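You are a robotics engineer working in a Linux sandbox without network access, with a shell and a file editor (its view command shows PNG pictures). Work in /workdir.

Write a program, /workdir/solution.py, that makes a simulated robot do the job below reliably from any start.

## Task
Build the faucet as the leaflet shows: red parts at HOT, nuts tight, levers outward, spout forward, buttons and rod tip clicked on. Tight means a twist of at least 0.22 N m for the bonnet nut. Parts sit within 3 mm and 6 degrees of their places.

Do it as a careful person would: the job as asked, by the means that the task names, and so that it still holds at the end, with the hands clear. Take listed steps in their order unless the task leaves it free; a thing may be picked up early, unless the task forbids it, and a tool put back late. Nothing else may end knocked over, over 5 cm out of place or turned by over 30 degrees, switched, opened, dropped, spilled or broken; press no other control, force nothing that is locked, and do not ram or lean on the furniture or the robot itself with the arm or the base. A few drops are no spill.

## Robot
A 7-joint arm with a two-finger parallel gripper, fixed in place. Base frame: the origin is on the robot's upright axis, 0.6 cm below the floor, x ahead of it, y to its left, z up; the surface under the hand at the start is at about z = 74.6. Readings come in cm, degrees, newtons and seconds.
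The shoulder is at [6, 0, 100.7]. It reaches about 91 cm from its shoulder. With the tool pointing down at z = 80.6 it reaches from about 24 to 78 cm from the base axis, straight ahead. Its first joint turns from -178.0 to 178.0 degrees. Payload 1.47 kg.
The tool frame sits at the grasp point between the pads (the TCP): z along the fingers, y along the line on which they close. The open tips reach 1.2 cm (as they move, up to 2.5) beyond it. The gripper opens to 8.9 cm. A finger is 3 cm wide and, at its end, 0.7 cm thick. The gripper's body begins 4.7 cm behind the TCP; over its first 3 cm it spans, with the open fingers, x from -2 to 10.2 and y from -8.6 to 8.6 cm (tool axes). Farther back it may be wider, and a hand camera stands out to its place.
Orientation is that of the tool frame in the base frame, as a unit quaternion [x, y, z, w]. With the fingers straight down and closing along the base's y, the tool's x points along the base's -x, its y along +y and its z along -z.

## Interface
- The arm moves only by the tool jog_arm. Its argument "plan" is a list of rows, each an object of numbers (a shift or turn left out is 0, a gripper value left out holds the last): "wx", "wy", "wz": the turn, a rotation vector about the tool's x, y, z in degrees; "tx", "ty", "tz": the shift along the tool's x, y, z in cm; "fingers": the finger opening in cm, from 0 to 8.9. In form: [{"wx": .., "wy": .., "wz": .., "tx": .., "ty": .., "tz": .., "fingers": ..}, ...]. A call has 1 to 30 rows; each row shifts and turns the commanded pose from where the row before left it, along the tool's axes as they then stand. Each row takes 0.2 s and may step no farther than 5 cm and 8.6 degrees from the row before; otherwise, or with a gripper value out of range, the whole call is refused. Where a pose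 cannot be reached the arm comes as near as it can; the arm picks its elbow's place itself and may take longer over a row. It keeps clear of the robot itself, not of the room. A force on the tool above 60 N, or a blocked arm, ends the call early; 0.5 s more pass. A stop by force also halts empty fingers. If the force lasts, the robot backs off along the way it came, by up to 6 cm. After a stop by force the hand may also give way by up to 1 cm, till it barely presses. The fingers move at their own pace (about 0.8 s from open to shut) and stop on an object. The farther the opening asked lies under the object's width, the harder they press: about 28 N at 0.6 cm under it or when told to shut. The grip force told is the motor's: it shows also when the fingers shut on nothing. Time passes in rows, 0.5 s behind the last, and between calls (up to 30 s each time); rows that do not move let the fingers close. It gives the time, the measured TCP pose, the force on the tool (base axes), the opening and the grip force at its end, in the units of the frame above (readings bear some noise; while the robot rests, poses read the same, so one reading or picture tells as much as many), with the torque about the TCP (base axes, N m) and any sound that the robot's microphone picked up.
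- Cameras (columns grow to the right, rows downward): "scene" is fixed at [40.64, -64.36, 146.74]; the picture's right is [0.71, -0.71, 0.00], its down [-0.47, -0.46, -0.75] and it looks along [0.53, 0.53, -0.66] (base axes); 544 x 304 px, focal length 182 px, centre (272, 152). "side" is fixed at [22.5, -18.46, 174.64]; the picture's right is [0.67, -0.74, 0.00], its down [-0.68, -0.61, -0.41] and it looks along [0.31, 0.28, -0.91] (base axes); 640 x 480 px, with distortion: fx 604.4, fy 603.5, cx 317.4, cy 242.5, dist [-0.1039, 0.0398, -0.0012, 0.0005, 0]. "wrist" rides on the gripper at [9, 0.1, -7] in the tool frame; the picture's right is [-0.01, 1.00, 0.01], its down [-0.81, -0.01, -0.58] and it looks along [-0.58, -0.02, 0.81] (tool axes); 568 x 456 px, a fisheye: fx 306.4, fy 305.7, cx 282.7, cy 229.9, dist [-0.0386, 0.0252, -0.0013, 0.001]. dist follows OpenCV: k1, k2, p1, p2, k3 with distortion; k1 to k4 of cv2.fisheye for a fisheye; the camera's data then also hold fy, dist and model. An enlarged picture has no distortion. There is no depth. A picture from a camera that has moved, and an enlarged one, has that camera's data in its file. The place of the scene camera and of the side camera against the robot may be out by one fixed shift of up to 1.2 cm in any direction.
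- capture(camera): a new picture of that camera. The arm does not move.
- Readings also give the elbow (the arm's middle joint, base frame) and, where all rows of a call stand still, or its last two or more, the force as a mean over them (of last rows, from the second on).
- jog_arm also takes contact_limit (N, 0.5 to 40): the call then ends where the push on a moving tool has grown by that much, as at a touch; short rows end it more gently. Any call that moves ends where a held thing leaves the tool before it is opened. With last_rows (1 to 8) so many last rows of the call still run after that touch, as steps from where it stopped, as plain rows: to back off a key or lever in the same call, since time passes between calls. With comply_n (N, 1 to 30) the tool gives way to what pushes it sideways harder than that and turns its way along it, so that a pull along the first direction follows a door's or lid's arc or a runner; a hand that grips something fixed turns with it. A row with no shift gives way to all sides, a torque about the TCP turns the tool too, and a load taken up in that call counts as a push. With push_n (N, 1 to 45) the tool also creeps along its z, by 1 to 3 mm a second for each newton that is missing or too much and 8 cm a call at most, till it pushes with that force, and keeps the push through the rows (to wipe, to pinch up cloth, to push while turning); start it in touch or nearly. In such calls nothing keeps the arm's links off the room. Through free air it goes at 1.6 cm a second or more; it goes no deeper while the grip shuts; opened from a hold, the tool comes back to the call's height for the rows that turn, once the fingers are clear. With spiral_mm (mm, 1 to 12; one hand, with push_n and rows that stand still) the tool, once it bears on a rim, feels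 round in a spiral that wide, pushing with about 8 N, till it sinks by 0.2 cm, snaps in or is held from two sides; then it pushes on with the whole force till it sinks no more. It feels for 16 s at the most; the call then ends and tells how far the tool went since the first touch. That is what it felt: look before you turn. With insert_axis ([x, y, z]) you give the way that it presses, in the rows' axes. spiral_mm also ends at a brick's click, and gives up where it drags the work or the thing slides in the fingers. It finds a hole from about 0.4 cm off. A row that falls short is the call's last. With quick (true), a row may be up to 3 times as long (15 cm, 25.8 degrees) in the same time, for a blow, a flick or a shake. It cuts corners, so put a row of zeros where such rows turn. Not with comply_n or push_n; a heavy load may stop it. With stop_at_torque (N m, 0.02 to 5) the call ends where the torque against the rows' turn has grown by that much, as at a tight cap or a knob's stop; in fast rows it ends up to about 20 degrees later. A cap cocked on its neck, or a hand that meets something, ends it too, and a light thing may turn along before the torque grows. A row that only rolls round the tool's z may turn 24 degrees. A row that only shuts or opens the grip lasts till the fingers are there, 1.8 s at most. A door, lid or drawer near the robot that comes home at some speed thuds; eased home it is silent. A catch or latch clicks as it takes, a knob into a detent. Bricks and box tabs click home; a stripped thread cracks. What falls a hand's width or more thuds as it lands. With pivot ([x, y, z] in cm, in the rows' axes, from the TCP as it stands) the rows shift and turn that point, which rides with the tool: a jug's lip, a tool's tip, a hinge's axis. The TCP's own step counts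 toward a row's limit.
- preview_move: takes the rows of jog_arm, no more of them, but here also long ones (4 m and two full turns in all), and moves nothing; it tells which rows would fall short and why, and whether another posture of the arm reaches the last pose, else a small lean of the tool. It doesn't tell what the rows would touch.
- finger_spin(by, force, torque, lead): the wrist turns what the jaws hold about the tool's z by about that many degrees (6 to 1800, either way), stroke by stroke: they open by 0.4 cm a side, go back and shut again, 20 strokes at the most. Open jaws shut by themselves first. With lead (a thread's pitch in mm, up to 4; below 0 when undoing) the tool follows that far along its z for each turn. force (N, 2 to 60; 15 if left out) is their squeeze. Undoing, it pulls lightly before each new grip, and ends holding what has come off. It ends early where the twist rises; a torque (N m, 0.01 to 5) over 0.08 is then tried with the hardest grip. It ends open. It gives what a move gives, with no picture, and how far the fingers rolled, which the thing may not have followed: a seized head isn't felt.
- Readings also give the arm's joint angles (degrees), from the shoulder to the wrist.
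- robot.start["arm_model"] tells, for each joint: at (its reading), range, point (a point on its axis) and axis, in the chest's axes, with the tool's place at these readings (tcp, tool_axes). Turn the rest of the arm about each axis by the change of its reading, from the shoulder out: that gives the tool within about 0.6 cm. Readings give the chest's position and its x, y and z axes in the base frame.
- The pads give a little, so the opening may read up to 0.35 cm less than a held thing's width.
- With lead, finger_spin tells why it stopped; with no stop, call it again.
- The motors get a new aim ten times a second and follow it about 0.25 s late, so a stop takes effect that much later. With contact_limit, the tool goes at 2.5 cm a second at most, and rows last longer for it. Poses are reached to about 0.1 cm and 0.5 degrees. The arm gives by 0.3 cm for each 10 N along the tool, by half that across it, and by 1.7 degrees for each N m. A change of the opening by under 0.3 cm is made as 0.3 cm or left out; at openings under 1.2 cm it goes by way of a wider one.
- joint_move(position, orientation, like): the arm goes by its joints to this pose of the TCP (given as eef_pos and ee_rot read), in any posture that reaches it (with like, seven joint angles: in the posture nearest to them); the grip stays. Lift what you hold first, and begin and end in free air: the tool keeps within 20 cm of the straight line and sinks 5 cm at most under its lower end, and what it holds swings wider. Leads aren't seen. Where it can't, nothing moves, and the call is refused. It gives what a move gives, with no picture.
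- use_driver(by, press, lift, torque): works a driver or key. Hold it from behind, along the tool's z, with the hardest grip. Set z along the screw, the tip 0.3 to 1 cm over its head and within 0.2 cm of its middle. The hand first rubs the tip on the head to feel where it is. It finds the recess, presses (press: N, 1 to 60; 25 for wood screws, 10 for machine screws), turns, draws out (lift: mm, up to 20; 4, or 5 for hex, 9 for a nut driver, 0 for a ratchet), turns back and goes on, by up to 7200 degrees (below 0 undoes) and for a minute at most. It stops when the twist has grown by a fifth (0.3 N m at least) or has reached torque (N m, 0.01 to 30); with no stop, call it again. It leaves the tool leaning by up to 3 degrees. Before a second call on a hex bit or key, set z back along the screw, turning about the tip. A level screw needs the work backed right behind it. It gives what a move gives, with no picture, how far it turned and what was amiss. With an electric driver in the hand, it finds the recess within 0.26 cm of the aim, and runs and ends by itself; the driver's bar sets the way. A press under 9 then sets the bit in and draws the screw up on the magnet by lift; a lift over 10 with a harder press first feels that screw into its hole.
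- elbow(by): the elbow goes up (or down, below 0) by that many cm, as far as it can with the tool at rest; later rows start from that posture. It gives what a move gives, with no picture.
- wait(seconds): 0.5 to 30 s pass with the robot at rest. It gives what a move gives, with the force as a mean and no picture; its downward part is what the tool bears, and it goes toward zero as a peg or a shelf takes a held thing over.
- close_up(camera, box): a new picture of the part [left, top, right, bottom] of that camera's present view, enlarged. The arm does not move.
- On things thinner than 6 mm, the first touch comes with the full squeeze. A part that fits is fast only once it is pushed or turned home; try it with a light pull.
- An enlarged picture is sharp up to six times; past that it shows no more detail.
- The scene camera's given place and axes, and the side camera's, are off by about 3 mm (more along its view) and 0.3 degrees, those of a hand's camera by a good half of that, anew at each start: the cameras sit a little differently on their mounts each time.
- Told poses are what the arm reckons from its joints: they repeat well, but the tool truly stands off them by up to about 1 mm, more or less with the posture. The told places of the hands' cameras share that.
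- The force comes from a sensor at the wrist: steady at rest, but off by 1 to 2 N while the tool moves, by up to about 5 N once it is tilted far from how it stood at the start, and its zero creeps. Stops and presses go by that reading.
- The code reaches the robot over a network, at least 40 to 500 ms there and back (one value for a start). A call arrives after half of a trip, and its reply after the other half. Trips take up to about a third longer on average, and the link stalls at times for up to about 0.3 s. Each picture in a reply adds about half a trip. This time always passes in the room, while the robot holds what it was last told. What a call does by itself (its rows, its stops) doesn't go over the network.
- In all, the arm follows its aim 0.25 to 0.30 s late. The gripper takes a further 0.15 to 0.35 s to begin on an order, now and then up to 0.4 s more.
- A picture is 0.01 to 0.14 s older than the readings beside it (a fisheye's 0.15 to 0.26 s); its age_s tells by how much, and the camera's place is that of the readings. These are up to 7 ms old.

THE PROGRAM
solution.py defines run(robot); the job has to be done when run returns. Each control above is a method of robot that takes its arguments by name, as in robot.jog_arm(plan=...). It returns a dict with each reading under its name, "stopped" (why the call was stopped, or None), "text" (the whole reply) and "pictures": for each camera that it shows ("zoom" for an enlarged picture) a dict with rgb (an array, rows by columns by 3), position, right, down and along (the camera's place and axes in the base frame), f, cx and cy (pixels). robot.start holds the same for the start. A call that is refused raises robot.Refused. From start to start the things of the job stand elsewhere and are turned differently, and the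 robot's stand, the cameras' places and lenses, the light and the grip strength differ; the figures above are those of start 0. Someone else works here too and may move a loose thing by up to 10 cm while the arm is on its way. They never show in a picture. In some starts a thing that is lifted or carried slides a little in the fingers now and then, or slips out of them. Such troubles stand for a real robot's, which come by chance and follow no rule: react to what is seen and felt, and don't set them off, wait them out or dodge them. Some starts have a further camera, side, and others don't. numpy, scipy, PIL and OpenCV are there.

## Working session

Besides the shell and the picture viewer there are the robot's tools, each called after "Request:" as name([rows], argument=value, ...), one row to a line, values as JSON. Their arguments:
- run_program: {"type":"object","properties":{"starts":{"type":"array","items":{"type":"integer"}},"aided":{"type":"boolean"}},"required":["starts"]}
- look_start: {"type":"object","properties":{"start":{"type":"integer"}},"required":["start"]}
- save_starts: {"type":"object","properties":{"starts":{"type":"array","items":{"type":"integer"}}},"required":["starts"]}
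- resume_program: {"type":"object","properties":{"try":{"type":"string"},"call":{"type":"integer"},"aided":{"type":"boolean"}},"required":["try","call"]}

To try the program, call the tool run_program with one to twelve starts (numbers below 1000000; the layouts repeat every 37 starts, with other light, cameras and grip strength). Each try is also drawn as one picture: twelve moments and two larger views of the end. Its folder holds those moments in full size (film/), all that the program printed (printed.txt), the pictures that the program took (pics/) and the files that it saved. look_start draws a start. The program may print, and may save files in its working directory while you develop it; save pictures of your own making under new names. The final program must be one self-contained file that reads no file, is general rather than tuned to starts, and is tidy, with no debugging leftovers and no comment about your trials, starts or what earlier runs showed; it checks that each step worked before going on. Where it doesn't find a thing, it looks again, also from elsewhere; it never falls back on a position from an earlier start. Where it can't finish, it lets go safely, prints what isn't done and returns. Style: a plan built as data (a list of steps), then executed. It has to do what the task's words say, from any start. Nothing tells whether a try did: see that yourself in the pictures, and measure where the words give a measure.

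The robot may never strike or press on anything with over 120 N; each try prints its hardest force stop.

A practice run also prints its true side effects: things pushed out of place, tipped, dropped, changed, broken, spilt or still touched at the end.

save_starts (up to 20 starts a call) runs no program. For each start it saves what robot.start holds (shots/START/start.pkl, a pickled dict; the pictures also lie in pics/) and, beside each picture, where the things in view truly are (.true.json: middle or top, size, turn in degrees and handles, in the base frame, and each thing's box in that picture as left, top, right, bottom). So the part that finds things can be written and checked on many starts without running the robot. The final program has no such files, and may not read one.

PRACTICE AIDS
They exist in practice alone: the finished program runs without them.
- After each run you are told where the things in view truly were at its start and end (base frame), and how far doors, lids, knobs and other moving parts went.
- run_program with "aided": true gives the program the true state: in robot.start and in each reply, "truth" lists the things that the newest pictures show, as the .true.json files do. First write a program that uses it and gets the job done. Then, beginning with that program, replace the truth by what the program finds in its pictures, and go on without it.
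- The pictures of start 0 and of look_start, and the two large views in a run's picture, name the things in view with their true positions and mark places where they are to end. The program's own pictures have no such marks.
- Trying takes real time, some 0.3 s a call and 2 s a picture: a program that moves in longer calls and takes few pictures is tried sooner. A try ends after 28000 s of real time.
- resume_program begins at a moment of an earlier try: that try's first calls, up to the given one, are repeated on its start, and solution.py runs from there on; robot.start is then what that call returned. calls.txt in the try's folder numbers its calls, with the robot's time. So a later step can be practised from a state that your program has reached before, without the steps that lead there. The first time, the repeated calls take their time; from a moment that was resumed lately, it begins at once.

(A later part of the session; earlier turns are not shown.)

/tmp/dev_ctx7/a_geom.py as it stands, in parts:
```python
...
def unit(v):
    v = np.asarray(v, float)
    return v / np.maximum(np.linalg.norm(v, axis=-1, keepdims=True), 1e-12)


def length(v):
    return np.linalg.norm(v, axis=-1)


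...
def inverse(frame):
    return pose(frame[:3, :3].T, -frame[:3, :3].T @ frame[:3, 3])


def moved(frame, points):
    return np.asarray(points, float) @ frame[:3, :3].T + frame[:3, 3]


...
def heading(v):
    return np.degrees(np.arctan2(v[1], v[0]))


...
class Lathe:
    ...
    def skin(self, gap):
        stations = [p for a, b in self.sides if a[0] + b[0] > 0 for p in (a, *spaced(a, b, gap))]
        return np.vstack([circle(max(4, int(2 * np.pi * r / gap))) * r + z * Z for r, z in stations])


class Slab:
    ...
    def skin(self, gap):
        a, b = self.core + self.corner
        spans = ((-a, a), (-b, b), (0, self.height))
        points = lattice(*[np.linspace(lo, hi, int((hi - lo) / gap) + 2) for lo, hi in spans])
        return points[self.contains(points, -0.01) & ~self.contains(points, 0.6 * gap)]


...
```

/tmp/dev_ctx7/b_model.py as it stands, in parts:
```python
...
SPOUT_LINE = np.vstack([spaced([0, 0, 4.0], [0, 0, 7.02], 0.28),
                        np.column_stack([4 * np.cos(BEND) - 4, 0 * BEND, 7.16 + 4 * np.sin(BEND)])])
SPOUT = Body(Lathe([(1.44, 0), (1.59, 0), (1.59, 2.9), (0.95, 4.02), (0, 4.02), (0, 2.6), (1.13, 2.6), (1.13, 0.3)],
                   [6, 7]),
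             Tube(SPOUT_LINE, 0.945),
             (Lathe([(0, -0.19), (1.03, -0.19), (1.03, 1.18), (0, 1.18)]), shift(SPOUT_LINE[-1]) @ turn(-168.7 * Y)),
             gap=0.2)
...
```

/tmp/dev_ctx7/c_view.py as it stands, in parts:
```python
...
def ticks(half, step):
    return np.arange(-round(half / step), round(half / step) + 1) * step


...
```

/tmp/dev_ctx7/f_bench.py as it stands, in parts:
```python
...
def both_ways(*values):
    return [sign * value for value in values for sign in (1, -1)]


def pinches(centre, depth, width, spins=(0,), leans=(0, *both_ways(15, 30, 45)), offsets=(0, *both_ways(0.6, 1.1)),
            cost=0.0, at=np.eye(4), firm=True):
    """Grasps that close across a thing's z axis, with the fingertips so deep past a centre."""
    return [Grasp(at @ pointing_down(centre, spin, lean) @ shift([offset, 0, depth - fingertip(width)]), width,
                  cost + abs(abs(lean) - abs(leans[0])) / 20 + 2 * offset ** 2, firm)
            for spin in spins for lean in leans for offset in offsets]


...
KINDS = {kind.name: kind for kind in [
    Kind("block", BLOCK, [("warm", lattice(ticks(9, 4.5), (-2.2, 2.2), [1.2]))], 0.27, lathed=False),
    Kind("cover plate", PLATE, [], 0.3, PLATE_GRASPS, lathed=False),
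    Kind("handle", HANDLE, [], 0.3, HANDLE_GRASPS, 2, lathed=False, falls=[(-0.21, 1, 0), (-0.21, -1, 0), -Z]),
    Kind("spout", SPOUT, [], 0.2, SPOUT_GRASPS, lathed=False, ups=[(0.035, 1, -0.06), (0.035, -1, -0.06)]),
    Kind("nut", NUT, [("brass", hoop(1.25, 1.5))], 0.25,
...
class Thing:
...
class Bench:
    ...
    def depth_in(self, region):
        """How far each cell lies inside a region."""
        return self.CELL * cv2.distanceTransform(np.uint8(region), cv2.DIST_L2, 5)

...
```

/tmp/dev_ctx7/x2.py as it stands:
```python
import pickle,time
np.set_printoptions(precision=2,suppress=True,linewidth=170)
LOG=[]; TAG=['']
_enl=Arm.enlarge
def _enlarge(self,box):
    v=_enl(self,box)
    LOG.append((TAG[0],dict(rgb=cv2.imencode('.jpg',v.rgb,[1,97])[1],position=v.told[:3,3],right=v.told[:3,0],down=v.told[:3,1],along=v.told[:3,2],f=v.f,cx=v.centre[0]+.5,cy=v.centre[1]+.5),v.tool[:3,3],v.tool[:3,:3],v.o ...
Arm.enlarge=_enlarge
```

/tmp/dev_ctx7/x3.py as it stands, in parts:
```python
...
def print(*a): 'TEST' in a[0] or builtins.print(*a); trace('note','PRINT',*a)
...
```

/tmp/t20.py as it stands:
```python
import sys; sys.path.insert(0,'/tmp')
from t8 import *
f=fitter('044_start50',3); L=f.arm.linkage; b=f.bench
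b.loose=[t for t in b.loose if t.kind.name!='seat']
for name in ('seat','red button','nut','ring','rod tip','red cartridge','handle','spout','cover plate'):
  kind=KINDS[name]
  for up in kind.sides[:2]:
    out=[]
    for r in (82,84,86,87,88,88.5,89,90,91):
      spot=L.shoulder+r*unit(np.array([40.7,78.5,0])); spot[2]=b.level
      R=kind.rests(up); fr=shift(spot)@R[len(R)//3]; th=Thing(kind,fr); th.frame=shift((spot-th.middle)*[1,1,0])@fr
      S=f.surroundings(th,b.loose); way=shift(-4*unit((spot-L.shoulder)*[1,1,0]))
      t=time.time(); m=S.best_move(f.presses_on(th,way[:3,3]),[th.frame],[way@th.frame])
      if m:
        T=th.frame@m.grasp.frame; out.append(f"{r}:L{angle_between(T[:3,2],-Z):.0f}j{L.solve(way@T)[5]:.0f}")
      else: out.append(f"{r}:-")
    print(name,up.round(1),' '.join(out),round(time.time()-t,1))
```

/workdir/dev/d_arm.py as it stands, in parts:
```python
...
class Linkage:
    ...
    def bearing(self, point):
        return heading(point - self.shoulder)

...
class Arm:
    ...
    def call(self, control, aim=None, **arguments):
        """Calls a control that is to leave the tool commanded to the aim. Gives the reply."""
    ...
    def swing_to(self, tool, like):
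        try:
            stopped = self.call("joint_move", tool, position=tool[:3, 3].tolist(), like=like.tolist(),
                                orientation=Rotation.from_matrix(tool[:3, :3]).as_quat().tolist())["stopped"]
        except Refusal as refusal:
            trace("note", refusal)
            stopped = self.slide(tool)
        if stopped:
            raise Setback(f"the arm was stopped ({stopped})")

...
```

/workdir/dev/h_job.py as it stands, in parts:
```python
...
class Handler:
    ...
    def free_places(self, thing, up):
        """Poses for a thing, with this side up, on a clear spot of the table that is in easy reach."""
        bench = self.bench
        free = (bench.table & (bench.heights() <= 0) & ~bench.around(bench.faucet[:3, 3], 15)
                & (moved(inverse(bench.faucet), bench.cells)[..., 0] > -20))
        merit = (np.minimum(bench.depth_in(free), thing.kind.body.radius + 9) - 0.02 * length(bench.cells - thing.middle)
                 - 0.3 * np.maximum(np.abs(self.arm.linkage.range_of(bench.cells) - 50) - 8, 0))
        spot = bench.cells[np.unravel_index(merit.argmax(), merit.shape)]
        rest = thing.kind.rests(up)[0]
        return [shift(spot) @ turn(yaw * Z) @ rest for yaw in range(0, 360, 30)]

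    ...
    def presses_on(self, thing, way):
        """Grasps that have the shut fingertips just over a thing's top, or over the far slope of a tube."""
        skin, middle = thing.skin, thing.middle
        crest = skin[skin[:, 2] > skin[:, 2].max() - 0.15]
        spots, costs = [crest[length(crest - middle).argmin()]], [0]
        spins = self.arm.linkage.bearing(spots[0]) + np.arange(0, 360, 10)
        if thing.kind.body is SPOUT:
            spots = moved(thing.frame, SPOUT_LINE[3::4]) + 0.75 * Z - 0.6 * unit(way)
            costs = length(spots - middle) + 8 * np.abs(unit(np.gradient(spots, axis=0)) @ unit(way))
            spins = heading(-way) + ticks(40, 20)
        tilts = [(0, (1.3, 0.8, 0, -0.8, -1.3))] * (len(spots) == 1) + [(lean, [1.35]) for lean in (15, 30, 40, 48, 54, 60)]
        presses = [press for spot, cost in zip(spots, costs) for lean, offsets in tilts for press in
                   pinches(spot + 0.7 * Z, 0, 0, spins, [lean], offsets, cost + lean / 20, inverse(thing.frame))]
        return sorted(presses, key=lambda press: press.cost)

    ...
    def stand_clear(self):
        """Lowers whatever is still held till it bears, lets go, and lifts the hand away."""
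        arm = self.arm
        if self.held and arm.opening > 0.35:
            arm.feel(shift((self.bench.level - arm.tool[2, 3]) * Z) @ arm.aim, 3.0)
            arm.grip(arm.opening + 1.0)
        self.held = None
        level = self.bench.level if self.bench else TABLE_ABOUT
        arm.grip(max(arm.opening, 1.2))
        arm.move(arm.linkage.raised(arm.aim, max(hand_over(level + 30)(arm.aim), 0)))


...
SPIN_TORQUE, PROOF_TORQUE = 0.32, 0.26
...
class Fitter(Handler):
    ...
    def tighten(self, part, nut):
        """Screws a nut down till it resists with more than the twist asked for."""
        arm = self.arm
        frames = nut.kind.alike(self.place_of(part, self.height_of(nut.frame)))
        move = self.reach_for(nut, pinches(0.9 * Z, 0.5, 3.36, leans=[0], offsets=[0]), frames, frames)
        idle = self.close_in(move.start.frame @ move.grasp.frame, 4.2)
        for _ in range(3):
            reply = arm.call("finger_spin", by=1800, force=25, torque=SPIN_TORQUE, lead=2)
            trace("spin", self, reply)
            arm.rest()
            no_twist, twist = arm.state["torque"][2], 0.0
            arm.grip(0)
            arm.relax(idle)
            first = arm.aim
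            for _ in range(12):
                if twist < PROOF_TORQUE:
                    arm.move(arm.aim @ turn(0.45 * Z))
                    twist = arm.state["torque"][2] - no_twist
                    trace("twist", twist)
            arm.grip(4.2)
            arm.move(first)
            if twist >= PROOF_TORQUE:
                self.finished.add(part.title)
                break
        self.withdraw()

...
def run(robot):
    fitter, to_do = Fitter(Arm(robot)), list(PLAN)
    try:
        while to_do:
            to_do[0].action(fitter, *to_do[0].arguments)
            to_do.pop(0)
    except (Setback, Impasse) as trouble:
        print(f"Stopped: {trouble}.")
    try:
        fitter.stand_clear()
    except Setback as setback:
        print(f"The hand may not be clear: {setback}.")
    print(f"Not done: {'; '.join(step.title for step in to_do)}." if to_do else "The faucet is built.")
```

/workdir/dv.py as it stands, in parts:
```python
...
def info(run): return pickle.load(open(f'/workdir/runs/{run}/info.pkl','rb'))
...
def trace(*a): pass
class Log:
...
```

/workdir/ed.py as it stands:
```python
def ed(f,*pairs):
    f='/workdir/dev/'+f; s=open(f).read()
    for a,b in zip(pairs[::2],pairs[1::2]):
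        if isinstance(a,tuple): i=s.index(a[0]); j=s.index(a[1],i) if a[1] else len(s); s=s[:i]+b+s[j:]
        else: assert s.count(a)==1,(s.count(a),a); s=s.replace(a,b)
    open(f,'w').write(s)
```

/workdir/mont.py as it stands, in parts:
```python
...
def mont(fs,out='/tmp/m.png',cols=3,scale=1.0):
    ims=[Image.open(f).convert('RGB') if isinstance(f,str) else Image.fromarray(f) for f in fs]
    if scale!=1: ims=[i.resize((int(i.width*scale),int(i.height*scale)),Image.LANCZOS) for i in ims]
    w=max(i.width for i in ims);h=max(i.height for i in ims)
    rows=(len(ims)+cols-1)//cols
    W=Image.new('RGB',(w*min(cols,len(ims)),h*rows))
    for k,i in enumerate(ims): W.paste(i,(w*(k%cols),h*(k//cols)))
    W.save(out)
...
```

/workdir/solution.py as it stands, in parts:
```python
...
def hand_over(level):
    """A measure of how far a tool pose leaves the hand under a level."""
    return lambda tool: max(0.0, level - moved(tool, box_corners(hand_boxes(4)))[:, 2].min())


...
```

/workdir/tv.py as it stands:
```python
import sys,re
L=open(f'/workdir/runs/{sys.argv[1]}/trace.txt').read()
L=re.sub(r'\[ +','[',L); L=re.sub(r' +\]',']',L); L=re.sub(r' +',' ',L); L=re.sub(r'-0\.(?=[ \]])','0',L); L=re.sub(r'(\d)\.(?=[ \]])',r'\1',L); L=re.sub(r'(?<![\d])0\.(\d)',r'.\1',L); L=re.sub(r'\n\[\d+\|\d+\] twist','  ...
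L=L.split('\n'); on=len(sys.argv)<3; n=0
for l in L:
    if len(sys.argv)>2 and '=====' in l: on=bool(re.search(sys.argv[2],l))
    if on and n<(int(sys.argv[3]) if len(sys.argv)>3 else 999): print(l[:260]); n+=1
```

```bash
cd /workdir && ./py - <<'E'
from ed import ed
ed('h_job.py',
"""        skin, middle = thing.skin, thing.middle
        crest = skin[skin[:, 2] > skin[:, 2].max() - 0.15]
        spots, costs = [crest[length(crest - middle).argmin()]], [0]
        spins = self.arm.linkage.bearing(spots[0]) + np.arange(0, 360, 10)
        if thing.kind.body is SPOUT:
            spots = moved(thing.frame, SPOUT_LINE[3::4]) + 0.75 * Z - 0.6 * unit(way)
            costs = length(spots - middle) + 8 * np.abs(unit(np.gradient(spots, axis=0)) @ unit(way))
            spins = heading(-way) + ticks(40, 20)
        tilts = [(0, (1.3, 0.8, 0, -0.8, -1.3))] * (len(spots) == 1) + [(lean, [1.35]) for lean in (15, 30, 40, 48, 54, 60)]
        presses = [press for spot, cost in zip(spots, costs) for lean, offsets in tilts for press in
                   pinches(spot + 0.7 * Z, 0, 0, spins, [lean], offsets, cost + lean / 20, inverse(thing.frame))]
""","""        skin, middle, bearing = thing.skin, thing.middle, self.arm.linkage.bearing
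        tilts = [(lean, [1.35]) for lean in (15, 30, 40, 48, 54, 60)]
        if thing.kind.body is SPOUT:
            spots = moved(thing.frame, SPOUT_LINE[3::4]) + 0.75 * Z - 0.6 * unit(way)
            costs = length(spots - middle) + 8 * np.abs(unit(np.gradient(spots, axis=0)) @ unit(way))
            spins = heading(-way) - bearing(middle) + ticks(40, 20)
        else:
            crest, ahead = skin[skin[:, 2] > skin[:, 2].max() - 0.15], thing.kind.body.radius / 2 * unit(way)
            spots, costs = [crest[length(crest - aim).argmin()] for aim in (middle, middle + ahead)], [0, 2]
            spins = np.arange(0, 360, 10)
            tilts.append((0, (0, *both_ways(0.8, 1.3))))
        presses = [press for spot, cost in zip(spots, costs) for lean, offsets in tilts
                   for press in pinches(spot + 0.7 * Z, 0, 0, bearing(spot) + spins, [lean], offsets,
                                        cost + lean / 20, inverse(thing.frame))]
""")
E
./py /tmp/t20.py | cut -c1-140 | sed -n '1p;3p;5p;11p;15,17p'; grep -n "radius" dev/a_geom.py | head; cat res.py; ./py res.py '044_start50:3::LAST=4'
```

```text
seat [0. 0. 1.] 82:L30j21 84:L40j5 86:L40j10 87:L48j-3 88:L54j-11 88.5:L54j-11 89:L54j-10 90:- 91:- 0.6
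red button [0. 0. 1.] 82:L30j21 84:L40j6 86:L40j10 87:L48j-3 88:L54j-11 88.5:L54j-10 89:L54j-10 90:- 91:- 0.7
nut [0. 0. 1.] 82:L30j20 84:L40j5 86:L40j9 87:L48j-4 88:L48j-1 88.5:L54j-10 89:L54j-10 90:- 91:- 0.7
red cartridge [0. 0. 1.] 82:L30j23 84:L40j8 86:L40j12 87:L48j-1 88:L48j1 88.5:L54j-8 89:L54j-7 90:- 91:- 0.7
spout [ 0.   1.  -0.1] 82:L48j-1 84:L40j10 86:L54j-10 87:L48j-1 88:L60j-19 88.5:- 89:- 90:- 91:- 0.4
spout [ 0.  -1.  -0.1] 82:L30j35 84:L30j38 86:L30j27 87:L30j22 88:L40j18 88.5:L40j19 89:L40j19 90:L40j9 91:L54j16 0.1
cover plate [0. 0. 1.] 82:L30j22 84:L40j7 86:L48j-4 87:L48j-1 88:L60j-19 88.5:L40j7 89:L40j8 90:L48j-4 91:L48j-2 0.7
100:    """A solid of revolution about z, given by its closed (radius, z) profile."""
123:        for radius, z in self.rims:
124:            ring = circle(max(8, int(2 * np.pi * radius / gap)))
125:            yield ring * radius + z * Z, ring[:, [1, 0, 2]] * [-1, 1, 0]
141:    """A plate from z = 0 up, with rounded corners and with holes given as (x, y, radius)."""
151:        for x, y, radius in self.holes:
152:            inside &= np.hypot(p[..., 0] - x, p[..., 1] - y) > radius + margin
164:            for x, y, radius in self.holes:
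165:                ring = circle(max(8, int(8 * radius / gap)))
166:                yield ring * radius + [x, y, z], np.cross(Z, ring)
# usage: res.py RUN:STEP[:CALL[:python;flags]] ... -> writes dev/x4.py, builds, prints the call numbers
import sys,pickle,zlib,base64,os
out=[]
for a in sys.argv[1:]:
    run,k,call,extra=(a.split(':',3)+['',''])[:4]; k=int(k)
    R=pickle.load(open(f'/workdir/runs/{run}/info.pkl','rb')); R['snaps']={k:R['snaps'][k]}
    t=R['snaps'][k]['t']; L=[l.split() for l in open(f'/workdir/runs/{run}/calls.txt') if l[0].isdigit()]
    l=[l for l in L if l[0]==call][0] if call else min(L,key=lambda l:abs(float(l[1])-t))
    print(run,l); out.append((float(l[1]),R,k,extra))
open('/workdir/dev/x4.py','w').write(f"import zlib,base64\nRESUME=pickle.loads(zlib.decompress(base64.b64decode({base64.b64encode(zlib.compress(pickle.dumps(out)))!r})))\nNEG=False\n")
os.system('cd /workdir && ./build.sh dev/x2.py dev/x3.py dev/x4.py')
044_start50 ['249', '322.3', 's', 'jog_arm']
```

Request:
resume_program(try="044_start50", call=249)

```text
start 50: the program ran to its end; ended at 536 s after 171 calls; force stops 0; side effects: none; picture: runs/045_start50/film.png
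truly, at the start (base frame, cm): cover plate middle [15.8, 58.0, 74.9], turned -28.0 degrees; valve seat middle [44.9, 10.6, 74.7], turned -120.0 degrees; hot cartridge middle [40.4, 25.1, 75.3], turned -71.0 degrees; faucet handle middle [61.0, 36.0, 77.1], turned -99.0 degrees; valve seat middle [48.8, 71.3, 74.7], turned 73.0 degrees; cold cartridge middle [46.9, 15.2, 76.4], turned -46.0 degrees; faucet handle middle [46.3, 51.9, 77.1], turned -152.0 degrees; spout ring middle [51.1, 18.0, 74.4], turned 90.0 degrees; spout middle [81.7, 7.0, 75.3], turned 98.0 degrees; lift rod middle [71.2, 15.8, 78.8], turned 156.0 degrees; bonnet nut middle [28.4, 35.9, 74.8], turned -51.0 degrees; hot index button middle [63.4, 11.9, 74.8], turned -86.0 degrees; bonnet nut middle [31.1, 45.5, 74.8], turned 102.0 degrees; cold index button middle [53.2, 23.9, 74.8], turned 23.0 degrees; lift rod tip middle [37.1, 60.6, 74.9], turned -91.0 degrees; parts block middle [70.2, 19.0, 75.9], turned -51.0 degrees
truly, at the end (base frame, cm): cover plate middle [45.7, 37.5, 77.9], turned -48.0 degrees; valve seat middle [41.8, 40.8, 78.9], turned -93.0 degrees; hot cartridge middle [40.4, 25.1, 75.3], turned -71.0 degrees; faucet handle middle [61.0, 36.0, 77.1], turned -99.0 degrees; valve seat middle [48.6, 33.2, 78.9], turned 38.0 degrees; cold cartridge middle [46.9, 15.2, 76.4], turned -46.0 degrees; faucet handle middle [46.3, 51.9, 77.1], turned -152.0 degrees; spout ring middle [51.1, 18.0, 74.4], turned 90.0 degrees; spout middle [81.7, 7.0, 75.3], turned 98.0 degrees; lift rod middle [71.2, 15.8, 78.8], turned 156.0 degrees; bonnet nut middle [28.4, 35.9, 74.8], turned -51.0 degrees; hot index button middle [63.4, 11.9, 74.8], turned -86.0 degrees; bonnet nut middle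 [31.1, 45.5, 74.8], turned 102.0 degrees; cold index button middle [53.2, 23.9, 74.8], turned 23.0 degrees; lift rod tip middle [37.1, 60.6, 74.9], turned -91.0 degrees; parts block middle [70.2, 19.0, 75.9], turned -51.0 degrees
COLD seat: the seat is no longer where it was
done
```

```bash
cd /workdir && python3 tv.py 045_start50 | cut -c1-170 | head -30; cat dv.py | head -40; cat mont.py
```

```text
[0|1] ===== 3 COLD seat 323.4 1 1
[2|11] take seat sc.65 s0 @[25.6 23.1 -2.3] cost 3.0+.4+.8 lean45 to[-4 28 -3] []
[3|17] sighted seat d[-.01 .02 0] .00 
[3|17] PRINT COLD seat: the seat is no longer where it was
[8|43] take seat sc.67 s0 @[27.6 30 -2.3] cost 6.3+.0+.0 lean54 to[24 29 -3] []
[8|52] pressed tip z-1.45 F[0 0 5] clicks0 bend[-.01 .05 .56]
[8|53] pressed tip z-1.45 F[0 0 5] clicks0 bend[.13 .07 .56]
[10|66] take seat sc.64 s0 @[23.6 28.9 -2.3] cost 3.0+.3+.8 lean45 to[-4 28 -3] []
[11|72] sighted seat d[.01 -.03 0] .91 
[12|75] sighted seat d[.02 -.02 0] .81 
[13|111] hold kept[-.04 -.01 .01][0 0 0] .83 slid[-.03 -.01 .02][0 .8 0] .84
[15|129] take seat sc.66 s0 @[-3.6 27.7 -2.3] cost .0+.0+2.3 lean0 to[0 -5 4] []
[16|135] sighted seat d[0 -.05 0] .90 
[17|138] sighted seat d[.04 -.02 0] .83 
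[18|153] hold kept[-.01 -.03 -.02][.2 0 0] .67 slid[-.01 -.03 -.03][.2 .2 0] .68
[19|155] host posts d[0 0 0] .92
[19|161] sunk left -.01 at[-.02 -5.11 3.59] F[0 0 0]
[20|168] bore [6.73 6.22 4.24] [70.86 56.99 16.19]
[20|171] PRINT done

import pickle,sys,time
import numpy as np
np.set_printoptions(precision=3,suppress=True,linewidth=170)
import glob
for _f in sorted(glob.glob('/workdir/dev/[a-h]_*.py')): exec(compile(open(_f).read(),_f,'exec'))
from mont import mont
def oldlog(run,fix=np.eye(4)):
    L=pickle.load(open(f'/workdir/runs/{run}/log.pkl','rb')); out={}
    for tag,pic,p,R,w,tr in L: out.setdefault(tag,[]).append(View(unz(pic),fix,pose(R,p),w))
    return out
def draw(view,items,k=1,gain=1.0):
    im=np.clip(255*(view.rgb/255)**(1/gain),0,255).astype(np.uint8)
    im=cv2.resize(im,None,fx=k,fy=k,interpolation=cv2.INTER_CUBIC)
    for it in items:
        _,uv,n=view.outline(it[0],it[1],it[2] if len(it)>2 else ())
        if not len(uv): continue
        o,c=view.edge_offsets(uv,n,2.5)
        for p,oo,cc in zip(uv,o,c):
            cv2.circle(im,tuple(np.round(((p+.5)*k-.5)*8).astype(int).tolist()),9,(0,255,0) if cc>.3 and abs(oo)<2 else (255,0,255),-1,cv2.LINE_AA,3)
    return im
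def fitdims(sights,x0,spread,windows=(12,12,8,8,5,5,3,3,2,2,2),verbose=True):
    """like adjust, but bodies depend on x as well"""
    x0=np.array(x0,float); x=x0.copy(); spread=np.array(spread,float); free=np.flatnonzero(spread)
    for w in windows:
        S=sights(x); V=[sights(x+1e-5*np.eye(len(x))[i]) for i in free]
        N=np.diag(spread[free]**-2.); b=-(x-x0)[free]/spread[free]**2; hits=[];res=[]
        for k,(view,body,fr,scr) in enumerate(S):
            eye=moved(inverse(fr),view.eye); P,Tn=body.all_edges(eye,body.gap)
            seen=~body.hides(P,eye)&view.shows(moved(fr,P))
            uv=view.pixels(moved(fr,P[seen])); n=unit(view.pixels(moved(fr,P[seen]+.01*Tn[seen]))-uv)[:,::-1]*[-1,1]
            o,c=view.edge_offsets(uv,n,w); J=[]
            for v in V:
                Q=v[k][1].all_edges(eye,body.gap)[0]
                if len(Q)!=len(P): Q=P
                J.append(((view.pixels(moved(v[k][2],Q[seen]))-uv)*n).sum(1)/1e-5)
            J=np.array(J).T; W=c*np.maximum(1-(o/(1.2*w))**2,0)**2
            N+=J.T*W@J/w**2*4; b+=J.T@(W*o)/w**2*4; hits.append(W.mean()); res.append(np.sqrt((W*o*o).sum()/W.sum()))
        x[free]+=np.linalg.solve(N,b)
    if verbose: print('hits',np.round(hits,2),'rms',np.round(res,2))
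    return x
import sys
from PIL import Image
def mont(fs,out='/tmp/m.png',cols=3,scale=1.0):
    ims=[Image.open(f).convert('RGB') if isinstance(f,str) else Image.fromarray(f) for f in fs]
    if scale!=1: ims=[i.resize((int(i.width*scale),int(i.height*scale)),Image.LANCZOS) for i in ims]
    w=max(i.width for i in ims);h=max(i.height for i in ims)
    rows=(len(ims)+cols-1)//cols
    W=Image.new('RGB',(w*min(cols,len(ims)),h*rows))
    for k,i in enumerate(ims): W.paste(i,(w*(k%cols),h*(k//cols)))
    W.save(out)
if __name__=='__main__':
    mont(sys.argv[3:],cols=int(sys.argv[1]),scale=float(sys.argv[2]))
```

```bash
cd /workdir && cat > /tmp/t21.py <<'E'
from dv import *
import os,re
seen={}
for r in sorted(os.listdir('runs')):
    if not re.match(r'0(2[5-7]|39|40|41|44)_',r): continue
    try: R=info(r)
    except Exception as e: continue
    n=int(r.split('start')[1])
    if 1 not in R['snaps']: continue
    S=R['snaps'][1]; sh=np.array([6,0,0])
    rs=[(k,float(length((moved(fr,KINDS[k].body.middle)-sh)[:2]))) for k,fr in S['loose'] if k!='block']
    tr=open(f'runs/{r}/trace.txt').read()
    seen.setdefault(n%37,[]).append((rs,len(re.findall('PRINT.*no longer where',tr)),len(re.findall('PRINT.*slipped',tr))))
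rng=np.random.default_rng(0); tot=0; mv=[];sl=[]
for n,v in sorted(seen.items()):
    rs=v[-1][0]; far=[(k,round(x)) for k,x in rs if x>78]
    p=np.mean([np.mean(x+rng.uniform(4,10,1000)*np.cos(rng.uniform(0,6.28,1000))>(89 if k not in('cover plate','spout','handle') else 90)) for k,x in rs]); tot+=p
    mv+=[a[1] for a in v]; sl+=[a[2] for a in v]
    if far: print(n,far,round(p,3))
print('P per move',tot/len(seen),'moves per run',np.mean(mv),mv,'slips',sl)
E
./py /tmp/t21.py
```

```text
2 [('handle', 79)] 0.0
5 [('spout', 88)] 0.025
7 [('spout', 80)] 0.0
9 [('handle', 80)] 0.0
10 [('spout', 78)] 0.0
12 [('spout', 83)] 0.006
13 [('seat', 83)] 0.01
15 [('spout', 81)] 0.001
16 [('handle', 80)] 0.0
21 [('handle', 79)] 0.0
P per move 0.0017154761904761907 moves per run 0.3541666666666667 [0, 0, 0, 0, 1, 1, 1, 0, 1, 0, 1, 0, 0, 0, 1, 0, 1, 0, 1, 1, 0, 0, 1, 0, 0, 0, 0, 0, 1, 0, 1, 1, 1, 1, 0, 1, 0, 0, 1, 0, 0, 0, 0, 0, 0, 0, 0, 0] slips [0, 0, 0, 1, 0, 2, 0, 2, 2, 0, 0, 0, 0, 0, 0, 1, 0, 0, 0, 0, 0, 1, 2, 0, 0, 0, 0, 0, 0, 1, 2, 0, 2, 1, 0, 0, 4, 2, 0, 1, 0, 0, 0, 0, 0, 1, 0, 0]
```

```bash
cd /workdir && ./py - <<'E'
from dv import *
L=Log('044_start53')
mont([np.clip(L[k].rgb,0,255).astype(np.uint8) for k in (95,96,115,116,117,123,124,128)],cols=4,scale=.5)
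E
grep -n "" runs/044_start53/calls.txt | sed -n '843,856p'
```

```text
843:843 1072.6 s jog_arm
844:844 1073.4 s jog_arm
845:845 1074.2 s jog_arm
846:846 1075.1 s jog_arm
847:847 1075.9 s jog_arm
848:848 1076.7 s jog_arm
849:849 1077.5 s jog_arm
850:850 1078.5 s jog_arm
851:851 1079.7 s jog_arm
852:852 1081.3 s jog_arm
853:853 1082.5 s jog_arm
854:854 1084.0 s joint_move
855:855 1085.4 s joint_move
856:856 1086.4 s jog_arm
```

View /tmp/m.png

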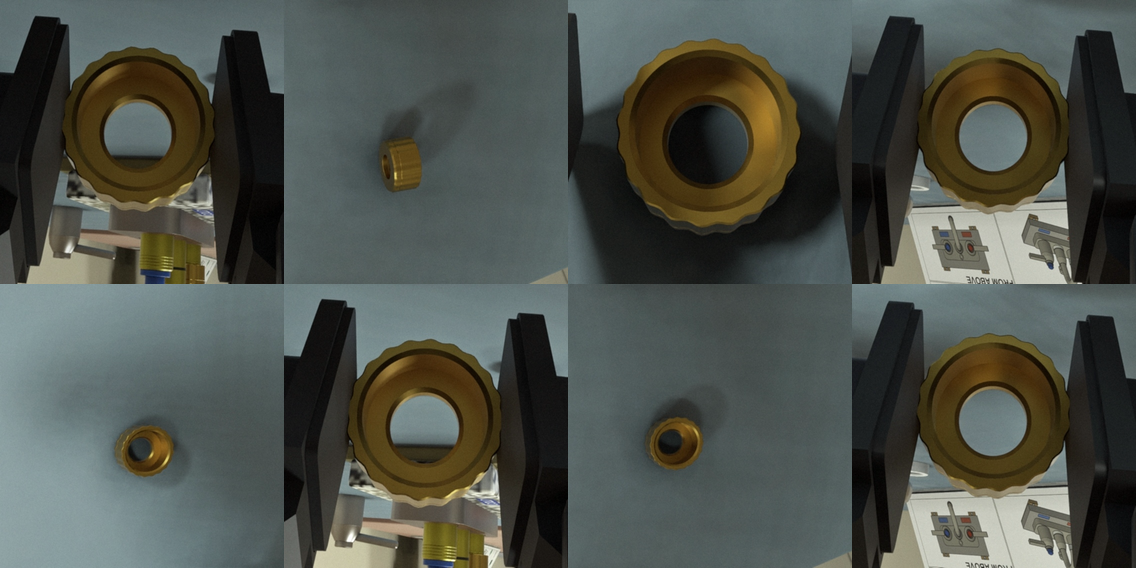

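```bash
cd /workdir && sed -n 135,330p dev/f_bench.py
```

```text
    def matches(self, other):
        """Whether the other one is this thing, lying as it does."""
        return (self.kind is other.kind and length(self.middle - other.middle) < 0.7
                and self.frame[:3, 2] @ other.frame[:3, 2] > 0.9)

    def cover(self, views):
        """Keeps other things from being found in or behind this one."""
        x, y, z = np.abs(self.kind.body.skin.T)
        points = self.skin[(x > 9.9) | (y > 2.9) | (z > 1.3)] if self.kind.body is BLOCK else self.skin
        for view in views:
            view.cover(points, max(0.25, self.kind.body.gap))

    def settle(self, views):
        """Moves the pose of this resting thing to where it best fits the views."""
        body, frame, middle = self.kind.body, self.frame, self.middle
        views = facing(views, middle)
        tilt, swivel = np.multiply(self.play, [4.0, 15 / body.radius])
        shifts = lattice(ticks(0.45, 0.15), ticks(0.45, 0.15), ticks(0.1 * tilt, 0.4))
        for step in [swivel * Z] + ([tilt * X, tilt * Y, swivel * Z] if tilt else []):
            frames = [nudged(frame, np.r_[0, 0, 0, k * step], middle) for k in ticks(2 * step.any(), 1)]
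            frame = best_fit(views, body, frames, shifts, 0.15)
        if body is HANDLE and not tilt:
            frame = best_fit(views, body, [frame @ turn(yaw * Z) for yaw in range(0, 360, 4)], square(0.15, 0.15), 0.15)
        spread = [0.3, 0.3, 0.03 + 0.1 * tilt, tilt, tilt, swivel]
        self.frame, _ = refine(views, body, frame, spread, 0.15 + 0.03 * tilt)
        return self

    def rate(self, views):
        self.score = self.kind.scores(facing(views, self.middle), self.frame, np.zeros((1, 3)), 0.1)[0]
        return self.score


def facing(views, point, most=4):
    """The views that show a point best."""
    showing = [view for view in views if view.frames(point, -view.scale(point))]
    return sorted(showing, key=lambda view: np.abs(view.pixels(point) / view.size - 0.5).max())[:most]


# ---------------------------------------------------------------- the table

class Bench:
    """What is known of the table and of the things on it."""

    CELL, HALF = 0.4, 76.0

    def __init__(self, faucet):
        self.faucet, self.level = faucet, faucet[2, 3] - DECK
        steps = ticks(self.HALF, self.CELL)
        self.cells = (lattice(steps, steps, [-DECK]) + faucet[:3, 3]).reshape(len(steps), -1, 3)
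        self.posts = Thing(Kind("posts", POSTS, lathed=False), faucet)
        self.fixed, self.loose = [Thing(Kind("stone", STONE), faucet), self.posts], []
        self.table = None
        self.last_seen = {}     # for each kind, where a thing of it went missing
        self.upset = {kind for kind in KINDS.values() if kind.body is CARTRIDGE}    # may have fallen over
        self.doubted = []       # the things that the fingers did not find where they seemed to be
        self.balked = []        # the tool poses in which taking hold went wrong
        self.rod_way = Z        # where the rod's top is taken to point; its two ends look alike

    def index(self, points):
        steps = np.rint((points[..., :2] - self.cells[0, 0, :2]) / self.CELL).astype(int).clip(0, len(self.cells) - 1)
        return steps[..., 0], steps[..., 1]

    def depth_in(self, region):
        """How far each cell lies inside a region."""
        return self.CELL * cv2.distanceTransform(np.uint8(region), cv2.DIST_L2, 5)

    def around(self, point, radius):
        return length((self.cells - point)[..., :2]) < radius

    def pieces(self, region, neck, touching=None):
        """A region's largest piece, or else all that touch another region, without what is narrower than the neck."""
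        _, labels = cv2.connectedComponents(np.uint8(self.depth_in(region) > neck / 2))
        kept = 1 + np.bincount(labels.ravel(), minlength=2)[1:].argmax() if touching is None else labels[touching]
        return self.depth_in(~np.isin(labels, kept) | (labels == 0)) <= neck / 2

    def heights(self):
        """For each cell, how high over the table the things there stand."""
        points = np.vstack([thing.skin for thing in self.fixed + self.loose])
        grid = np.zeros(self.cells.shape[:2], np.float32)
        np.maximum.at(grid, self.index(points), points[:, 2] - self.level)
        return grid

    def all_of(self, kind):
        return [thing for thing in self.loose if thing.kind is kind]

    def missing(self, kind):
        return sum(thing.kind is kind for thing in self.fixed + self.loose) < kind.count

    def chart(self, views):
        """Finds the free part of the table top, and the leaflet, by the table's colour."""
        near = moved(self.faucet, circle(60) * 17 - DECK * Z)
        colour = np.median(np.vstack([v.sample(v.chroma, near)[v.shows(near)] for v in views]), 0)
        alike = 0.035 + 0.25 * length(colour)
        bare = np.any([v.sample(length(v.chroma - colour) < alike, self.cells) for v in views], 0)
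        local = moved(inverse(self.faucet), self.cells)
        bare = self.pieces(cv2.medianBlur(np.uint8(bare), 5), 5, (np.abs(local[..., :2]) < [16, 45]).all(-1))
        seen = np.any([v.frames(self.cells) for v in views], 0)
        hull = cv2.convexHull(cv2.findNonZero(np.uint8(bare)))
        self.table = cv2.fillConvexPoly(np.zeros(bare.shape, np.uint8), hull, 1) > 0
        sheet = self.pieces(self.table & seen & ~bare & (local[..., 0] > 14), 11)
        if sheet.sum() * self.CELL ** 2 > 150:
            self.add_leaflet(local[(self.depth_in(~sheet) < 4) & ~bare & (self.depth_in(~bare) < 0.7)])

    def add_leaflet(self, border):
        """Stands the leaflet on the straight front edge among these points of the faucet's frame."""
        def edge_at(yaw):
            points = moved(turn(-yaw * Z), border)
            beside = np.abs(points[:, :1] - points[:, 0]) < 0.45
            return points[beside[beside.sum(1).argmax()]]

        yaw = max(ticks(30, 0.5), key=lambda angle: len(edge_at(angle)))
        low, high = edge_at(yaw).min(0), edge_at(yaw).max(0)
        frame = self.faucet @ turn(yaw * Z) @ shift([low[0], (low[1] + high[1]) / 2, -DECK])
        self.fixed.append(Thing(Kind("leaflet", leaflet_body(high[1] - low[1])), frame))
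        behind, aside, _ = np.moveaxis(moved(inverse(frame), self.cells), -1, 0)
        self.table &= (behind < 0) | (np.abs(aside) - (high[1] - low[1]) / 2 > 0.4 * behind)

    def grounded(self, points):
        """The points, set down on the table, the block, the deck or the cover plate."""
        points = np.column_stack([points[:, :2], np.full(len(points), self.level)])
        for thing in self.fixed + self.loose:
            if thing.kind.body in (STONE, BLOCK, PLATE):
                slab, frame = thing.kind.body.solids[0]
                points[slab.contains(moved(inverse(thing.frame @ frame), points + 0.5 * Z)), 2] += slab.height
        return points

    def busy(self, views, region):
        """The cells of a region over which, at some height, the views agree in showing edges."""
        layers = self.cells[region] + np.array([0.8, 2.4, 4.0, 5.5])[:, None, None] * Z
        shown, edgy = 0, 0
        for view in views:
            seen = view.uncovered(layers)
            near = view.sample(view.from_edges, layers) * view.depth(layers) < 1.1 * view.f
            shown, edgy = shown + seen, edgy + (seen & near)
        grid = np.zeros(region.shape, bool)
        grid[region] = ((edgy > 0) & (edgy >= 0.75 * shown)).any(0)
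        return grid

    def guesses(self, views, kind, up, busy, region):
        """The likeliest poses in a region of a kind with one side up."""
        body, scored = kind.body, []
        stride = 2 if body.radius > 4 else 1
        spots = self.grounded(self.cells[::stride, ::stride][(busy & region)[::stride, ::stride]])
        for rest in (rest for rest in kind.rests(up) if body is not ROD or rest[:3, 2] @ self.rod_way > -0.2):
            footprint = moved(rest, body.skin[::len(body.skin) // 24])
            shifts = spots[busy[self.index(spots[:, None] + footprint)].mean(1) > 0.85]
            patches = np.round(shifts[:, :2] / 8) @ [1, 1000]
            for patch in np.unique(patches):
                group = shifts[patches == patch]
                centre = group.mean(0)
                slack = 0.55 * stride * self.CELL
                scores = kind.scores(facing(views, centre), shift(centre) @ rest, group - centre, slack)
                scored += [(scores[k], shift(group[k]) @ rest)
                           for k in np.flatnonzero(scores > max(0.17, 0.6 * scores.max()))]
        kept, most = [], 8 if body is ROD else kind.count + 2
        for _, frame in sorted(scored, key=lambda guess: -guess[0]):
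            gaps = (length((frame - other)[:3, 3]) if body is HANDLE else body.apart(frame, other) for other in kept)
            if len(kept) < most and all(gap > 1.5 for gap in gaps):
                kept.append(frame)
        return kept

    def credible(self, views, thing):
        """Whether a thing could lie so, and fits the views well enough."""
        skin, doubts = thing.skin[::5], sum(map(thing.matches, self.doubted))
        buried = np.mean(skin[:, 2] < self.grounded(skin)[:, 2] - 0.45)
        return buried < 0.15 and thing.rate(views) > thing.kind.least * max(1, (doubts + 1) / 2)

    def accept(self, views, things):
        """Takes those of these rival things as found that fit the views best."""
        while True:
            things = [thing for thing in things if self.missing(thing.kind) and self.credible(views, thing)]
            if not things:
                return
            things.sort(key=lambda thing: thing.score)
            self.loose.append(things.pop())
            self.loose[-1].cover(views)

    def update(self, views, region):
        """Checks the known things of a region against new views, and looks there for the missing ones."""
        self.rod_way = next((t.frame[:3, 2] for t in self.loose if t.kind.body is ROD), self.rod_way)
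        due = [t for t in self.loose if region[self.index(t.middle)]
               and max(view.shows(t.skin[::9]).mean() for view in views) > 0.7]
        self.loose = [thing for thing in self.loose if thing not in due]
        for thing in self.fixed + self.loose:
            thing.cover(views)
        inner, busy = region & (self.depth_in(self.table) > 0.8), self.table & (self.depth_in(~region) < 11)
        for rivals in RIVALS:
            wanted = [kind for kind in rivals if self.missing(kind)]
            if wanted:
                busy = self.busy(views, busy)
                found = [Thing(kind, frame) for kind in wanted for up in (kind.sides if kind in self.upset else kind.ups)
                         for frame in self.guesses(views, kind, up, busy, inner)]
                self.accept(views, [t.settle(views) for t in found + due if t.kind in wanted])
        self.last_seen.update({thing.kind: thing.middle for thing in due if thing not in self.loose})
```

```bash
cd /workdir && cat dev/e_find.py; sed -n 1,30p dev/a_geom.py; cat dev/x5.py
```

```text
# ---------------------------------------------------------------- finding the faucet

TABLE_ABOUT = 74.0


def faucet_marks(hot):
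    """Points of the faucet's frame that have a telling colour, if HOT is on this side."""
    label = lattice((-0.5, 0.5), np.linspace(-1.8, 1.8, 5), [0]) + LABEL * X
    rim = circle(8) * 1.1 + 4.2 * Z
    around = np.vstack([lattice((-8, 9), ticks(9, 3), [-DECK]), lattice(ticks(4, 2), (-13.5, 13.5), [-DECK])])
    return [("warm", label + hot * SPAN * Y), ("cool", label - hot * SPAN * Y),
            ("warm", rim + SPAN * Y), ("warm", rim - SPAN * Y), ("warm", circle(8) * 0.85 + 5.2 * Z),
            ("speckled", lattice((-4, 0, 5), [9.5], [0])), ("speckled", lattice((-4, 0, 5), [-9.5], [0])),
            ("speckled", lattice([4.8], ticks(6, 3), [0])), ("plain", around)]


def match_marks(views, hot, frames, shifts):
    """The best score of the faucet's colours over all shifts of the frames, the side and the pose."""
    best = (0.0, hot, frames[0])
    for frame in frames:
        seen = [np.mean([v.tint(colour, moved(frame, points) + shifts[:, None]).mean(1) for v in views], 0)
                for colour, points in faucet_marks(hot)]
        scores = np.prod(seen, 0) ** (1 / len(seen))
        if scores.max() > best[0]:
            best = (scores.max(), hot, shift(shifts[scores.argmax()]) @ frame)
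    return best


def spot_faucet(view):
    """The faucet's score, HOT side and rough pose from one wide view."""
    span = int(view.f / 5)
    brass_on_stone = view.tints["warm"] / 255 * cv2.blur(view.tints["speckled"] / 255, (span, span))
    rows, columns = np.nonzero(brass_on_stone[::2, ::2] > 0.25)
    tops = view.on_level(2 * np.column_stack([np.r_[columns, 0], np.r_[rows, 0]]), TABLE_ABOUT + DECK + 5.2)
    frames = [shift(-5.2 * Z) @ turn(yaw * Z) for yaw in range(0, 360, 5)]
    guesses = [match_marks([view], hot, frames, tops[::len(tops) // 2500 + 1]) for hot in (1, -1)]
    return max(guesses, key=lambda guess: guess[0])


def align_faucet(views, hot, frame):
    """The faucet's pose to a few millimetres, from near views and a rough pose."""
    _, _, frame = match_marks(views, hot, [frame @ turn(yaw * Z) for yaw in ticks(12, 3)],
                              lattice(ticks(2.5, 0.5), ticks(2.5, 0.5), ticks(3, 0.75)))
    for reach, step, swivel in ((1.8, 0.3, 2.5), (0.45, 0.15, 0.8)):
        frame = best_fit(views, POSTS, [frame @ turn(yaw * Z) for yaw in ticks(3 * swivel, swivel)],
                         lattice(ticks(reach, step), ticks(reach, step), ticks(1.4 * reach, 2 * step)), step + 0.05)
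    return frame


def calibrate(post_views, finger_views, hot, faucet):
    """Fits the error of the camera's told place on the hand, and the faucet's pose, to the views.

    Gives both, and the share of the posts' edges that fit in the worst view.
    """
    def corrected(error):
        for view in post_views + finger_views:
            view.frame = view.told @ error
        return error

    def changed(x):
        return shift(x[:3]) @ turn(x[3:6]), nudged(faucet, x[6:], faucet[:3, 3])

    def sights(x):
        error, frame = changed(x)
        wanted = [(v, POSTS, frame) for v in post_views] + [(v, f, v.tool) for v, f in zip(finger_views, fingers)]
        return [(v, body, v.frame @ inverse(v.frame @ error) @ at, ()) for v, body, at in wanted]

    fingers = [finger_body(v.opening) for v in finger_views]
    corrected(np.eye(4))
    offsets = lattice(*[ticks(0.8, 0.1)] * 3)
    scores = sum(scan([v], f, v.tool, -offsets @ v.frame[:3, :3].T, 0.12) for v, f in zip(finger_views, fingers))
    mount_error = corrected(shift(offsets[np.argmax(scores - 0.1 * length(offsets) ** 2)]))
    faucet = align_faucet(post_views, hot, faucet)
    for reach in (0.4, 0.25, 0.15):
        change, _ = adjust(sights, [0.2] * 3 + [0.3] * 3 + [0.3, 0.3, 0.5, 0, 0, 2], reach)
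        further, faucet = changed(change)
        mount_error = corrected(mount_error @ further)
    return mount_error, faucet, min(refine([v], POSTS, faucet, [0.05] * 3 + [0] * 3, 0.1)[1] for v in post_views)


def hand_over(level):
    """A measure of how far a tool pose leaves the hand under a level."""
    return lambda tool: max(0.0, level - moved(tool, box_corners(hand_boxes(4)))[:, 2].min())


def find_faucet(arm):
    """Looks round for the faucet and sets the camera right by it. Gives its pose and its HOT side."""
    def glance(spot, distance, margin):
        arm.travel(arm.viewpoint(spot, distance), hand_over(TABLE_ABOUT + 26), WIDEST)
        return spot_faucet(arm.look(spot, margin))

    ahead = arm.linkage.bearing(arm.tool[:3, 3])
    for reach, aside in lattice((44, 58), (0, -40, 40, -80, 80)):
        spot = arm.linkage.shoulder * [1, 1, 0] + moved(turn((ahead + aside) * Z), [reach, 0, TABLE_ABOUT])
        score, hot, faucet = glance(spot, 42, 27)
        if score > 0.35 and 30 < arm.linkage.range_of(faucet[:3, 3]) < 72:
            score, hot, faucet = glance(faucet[:3, 3], 35, 17)
        if score > 0.55:
            post_views, finger_views = [], []
            for swivel in (-110, 0, 110):
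                arm.travel(arm.viewpoint(faucet[:3, 3], 25, swivel, (-17, -10, 0)), hand_over(TABLE_ABOUT + 14))
                post_views.append(arm.look(moved(faucet, POSTS.skin), 3))
            for opening in (6, 2.5):
                arm.grip(opening)
                finger_views.append(arm.look(moved(arm.tool, finger_body(opening).skin), 0.6))
            mount_error, faucet, share = calibrate(post_views, finger_views, hot, faucet)
            if share > 0.3:
                arm.mount_error = mount_error
                return faucet, max((1, -1), key=lambda side: match_marks(post_views, side, [faucet], square(0, 1))[0])
    raise Impasse("the faucet was not found")


"""Builds the basin faucet of the leaflet with the wrist camera and the force sensor.

Lengths are in cm, angles in degrees, forces in N. A pose is a 4 x 4 matrix.
"""
from collections import namedtuple
from functools import cached_property, lru_cache

import cv2
import numpy as np
from scipy.spatial import cKDTree
from scipy.spatial.transform import Rotation

X, Y, Z = np.eye(3)


# ---------------------------------------------------------------- poses

def unit(v):
    v = np.asarray(v, float)
    return v / np.maximum(np.linalg.norm(v, axis=-1, keepdims=True), 1e-12)


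def length(v):
    return np.linalg.norm(v, axis=-1)


def pose(axes=np.eye(3), origin=(0, 0, 0)):
    out = np.eye(4)
    out[:3, :3], out[:3, 3] = axes, origin
    return out
NEG=False
```

```bash
cd /workdir && ./py - <<'E'
from ed import ed
ed('h_job.py',
"""            reply = arm.call("finger_spin", by=1800, force=25, torque=SPIN_TORQUE, lead=2)
            trace("spin", self, reply)
""","""            arm.call("finger_spin", by=1800, force=25, torque=SPIN_TORQUE, lead=2)
            trace("spin", self, arm.state)
""",
"max(hand_over(level + 30)(arm.aim), 0)","hand_over(level + 30)(arm.aim)",
"""        merit = (np.minimum(bench.depth_in(free), thing.kind.body.radius + 9) - 0.02 * length(bench.cells - thing.middle)
                 - 0.3""","""        merit = (np.minimum(bench.depth_in(free), thing.kind.body.radius + 9)
                 - 0.02 * length(bench.cells - thing.middle)
                 - 0.3""",
"    except (Setback, Impasse) as trouble:\n","    except Exception as trouble:\n")
ed('d_arm.py',
"""        except Refusal as refusal:
            trace("note", refusal)
""","""        except Refusal:
            trace("note", "joint_move refused")
""")
ed('f_bench.py',
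"""                found = [Thing(kind, frame) for kind in wanted for up in (kind.sides if kind in self.upset else kind.ups)
""","""                found = [Thing(kind, frame) for kind in wanted
                         for up in (kind.sides if kind in self.upset else kind.ups)
""")
E
cat > final.sh <<'E'
#!/bin/bash
# the final build: no traces
cd /workdir; out=${1:-solution.py}
cat dev/[a-h]_*.py | grep -vE '^\s*trace\(.*\)$' > $out
python3 - $out <<'P'
import ast,sys,re,builtins
src=open(sys.argv[1]).read(); tree=ast.parse(src); lines=src.split('\n')
print(len(lines),'lines; long:',[i+1 for i,l in enumerate(lines) if len(l)>120],'trace' in src, 'trailing',[i+1 for i,l in enumerate(lines) if l!=l.rstrip()], 'blank3',len(re.findall(r'\n{4,}',src)))
words=re.findall(r'\w+',src)
from collections import Counter
C=Counter(words)
for n in ast.walk(tree):
    if isinstance(n,(ast.FunctionDef,ast.ClassDef)) and C[n.name]<2: print('unused',n.name)
    if isinstance(n,ast.Attribute) and isinstance(n.ctx,ast.Store) and not any(isinstance(m,ast.Attribute) and m.attr==n.attr and isinstance(m.ctx,ast.Load) for m in ast.walk(tree)): print('attr',n.attr)
    if isinstance(n,ast.FunctionDef):
        st={m.id for m in ast.walk(n) if isinstance(m,ast.Name) and isinstance(m.ctx,ast.Store)}|{a.arg for a in n.args.args}
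        ld={m.id for m in ast.walk(n) if isinstance(m,ast.Name) and isinstance(m.ctx,ast.Load)}
        if st-ld-{'_','self'}: print('local',n.name,st-ld-{'_','self'})
st={m.id for m in ast.walk(tree) if isinstance(m,ast.Name) and isinstance(m.ctx,ast.Store)}|{m.arg for m in ast.walk(tree) if isinstance(m,ast.arg)}|{m.name for m in ast.walk(tree) if isinstance(m,(ast.FunctionDef,ast.ClassDef,ast.ExceptHandler))}|{(m.asname or m.name) for m in ast.walk(tree) if isinstance(m,ast.alias)}
print('undefined',{m.id for m in ast.walk(tree) if isinstance(m,ast.Name)}-st-set(dir(builtins)),'once',[w for w in st if w and C[w]<2])
P
E
chmod +x final.sh; ./final.sh /tmp/final.py; ./build.sh dev/x2.py dev/x3.py dev/x5.py
```

```text
2197 lines; long: [] False trailing [] blank3 0
local edges {'gap'}
local skin {'gap'}
undefined set() once []
```

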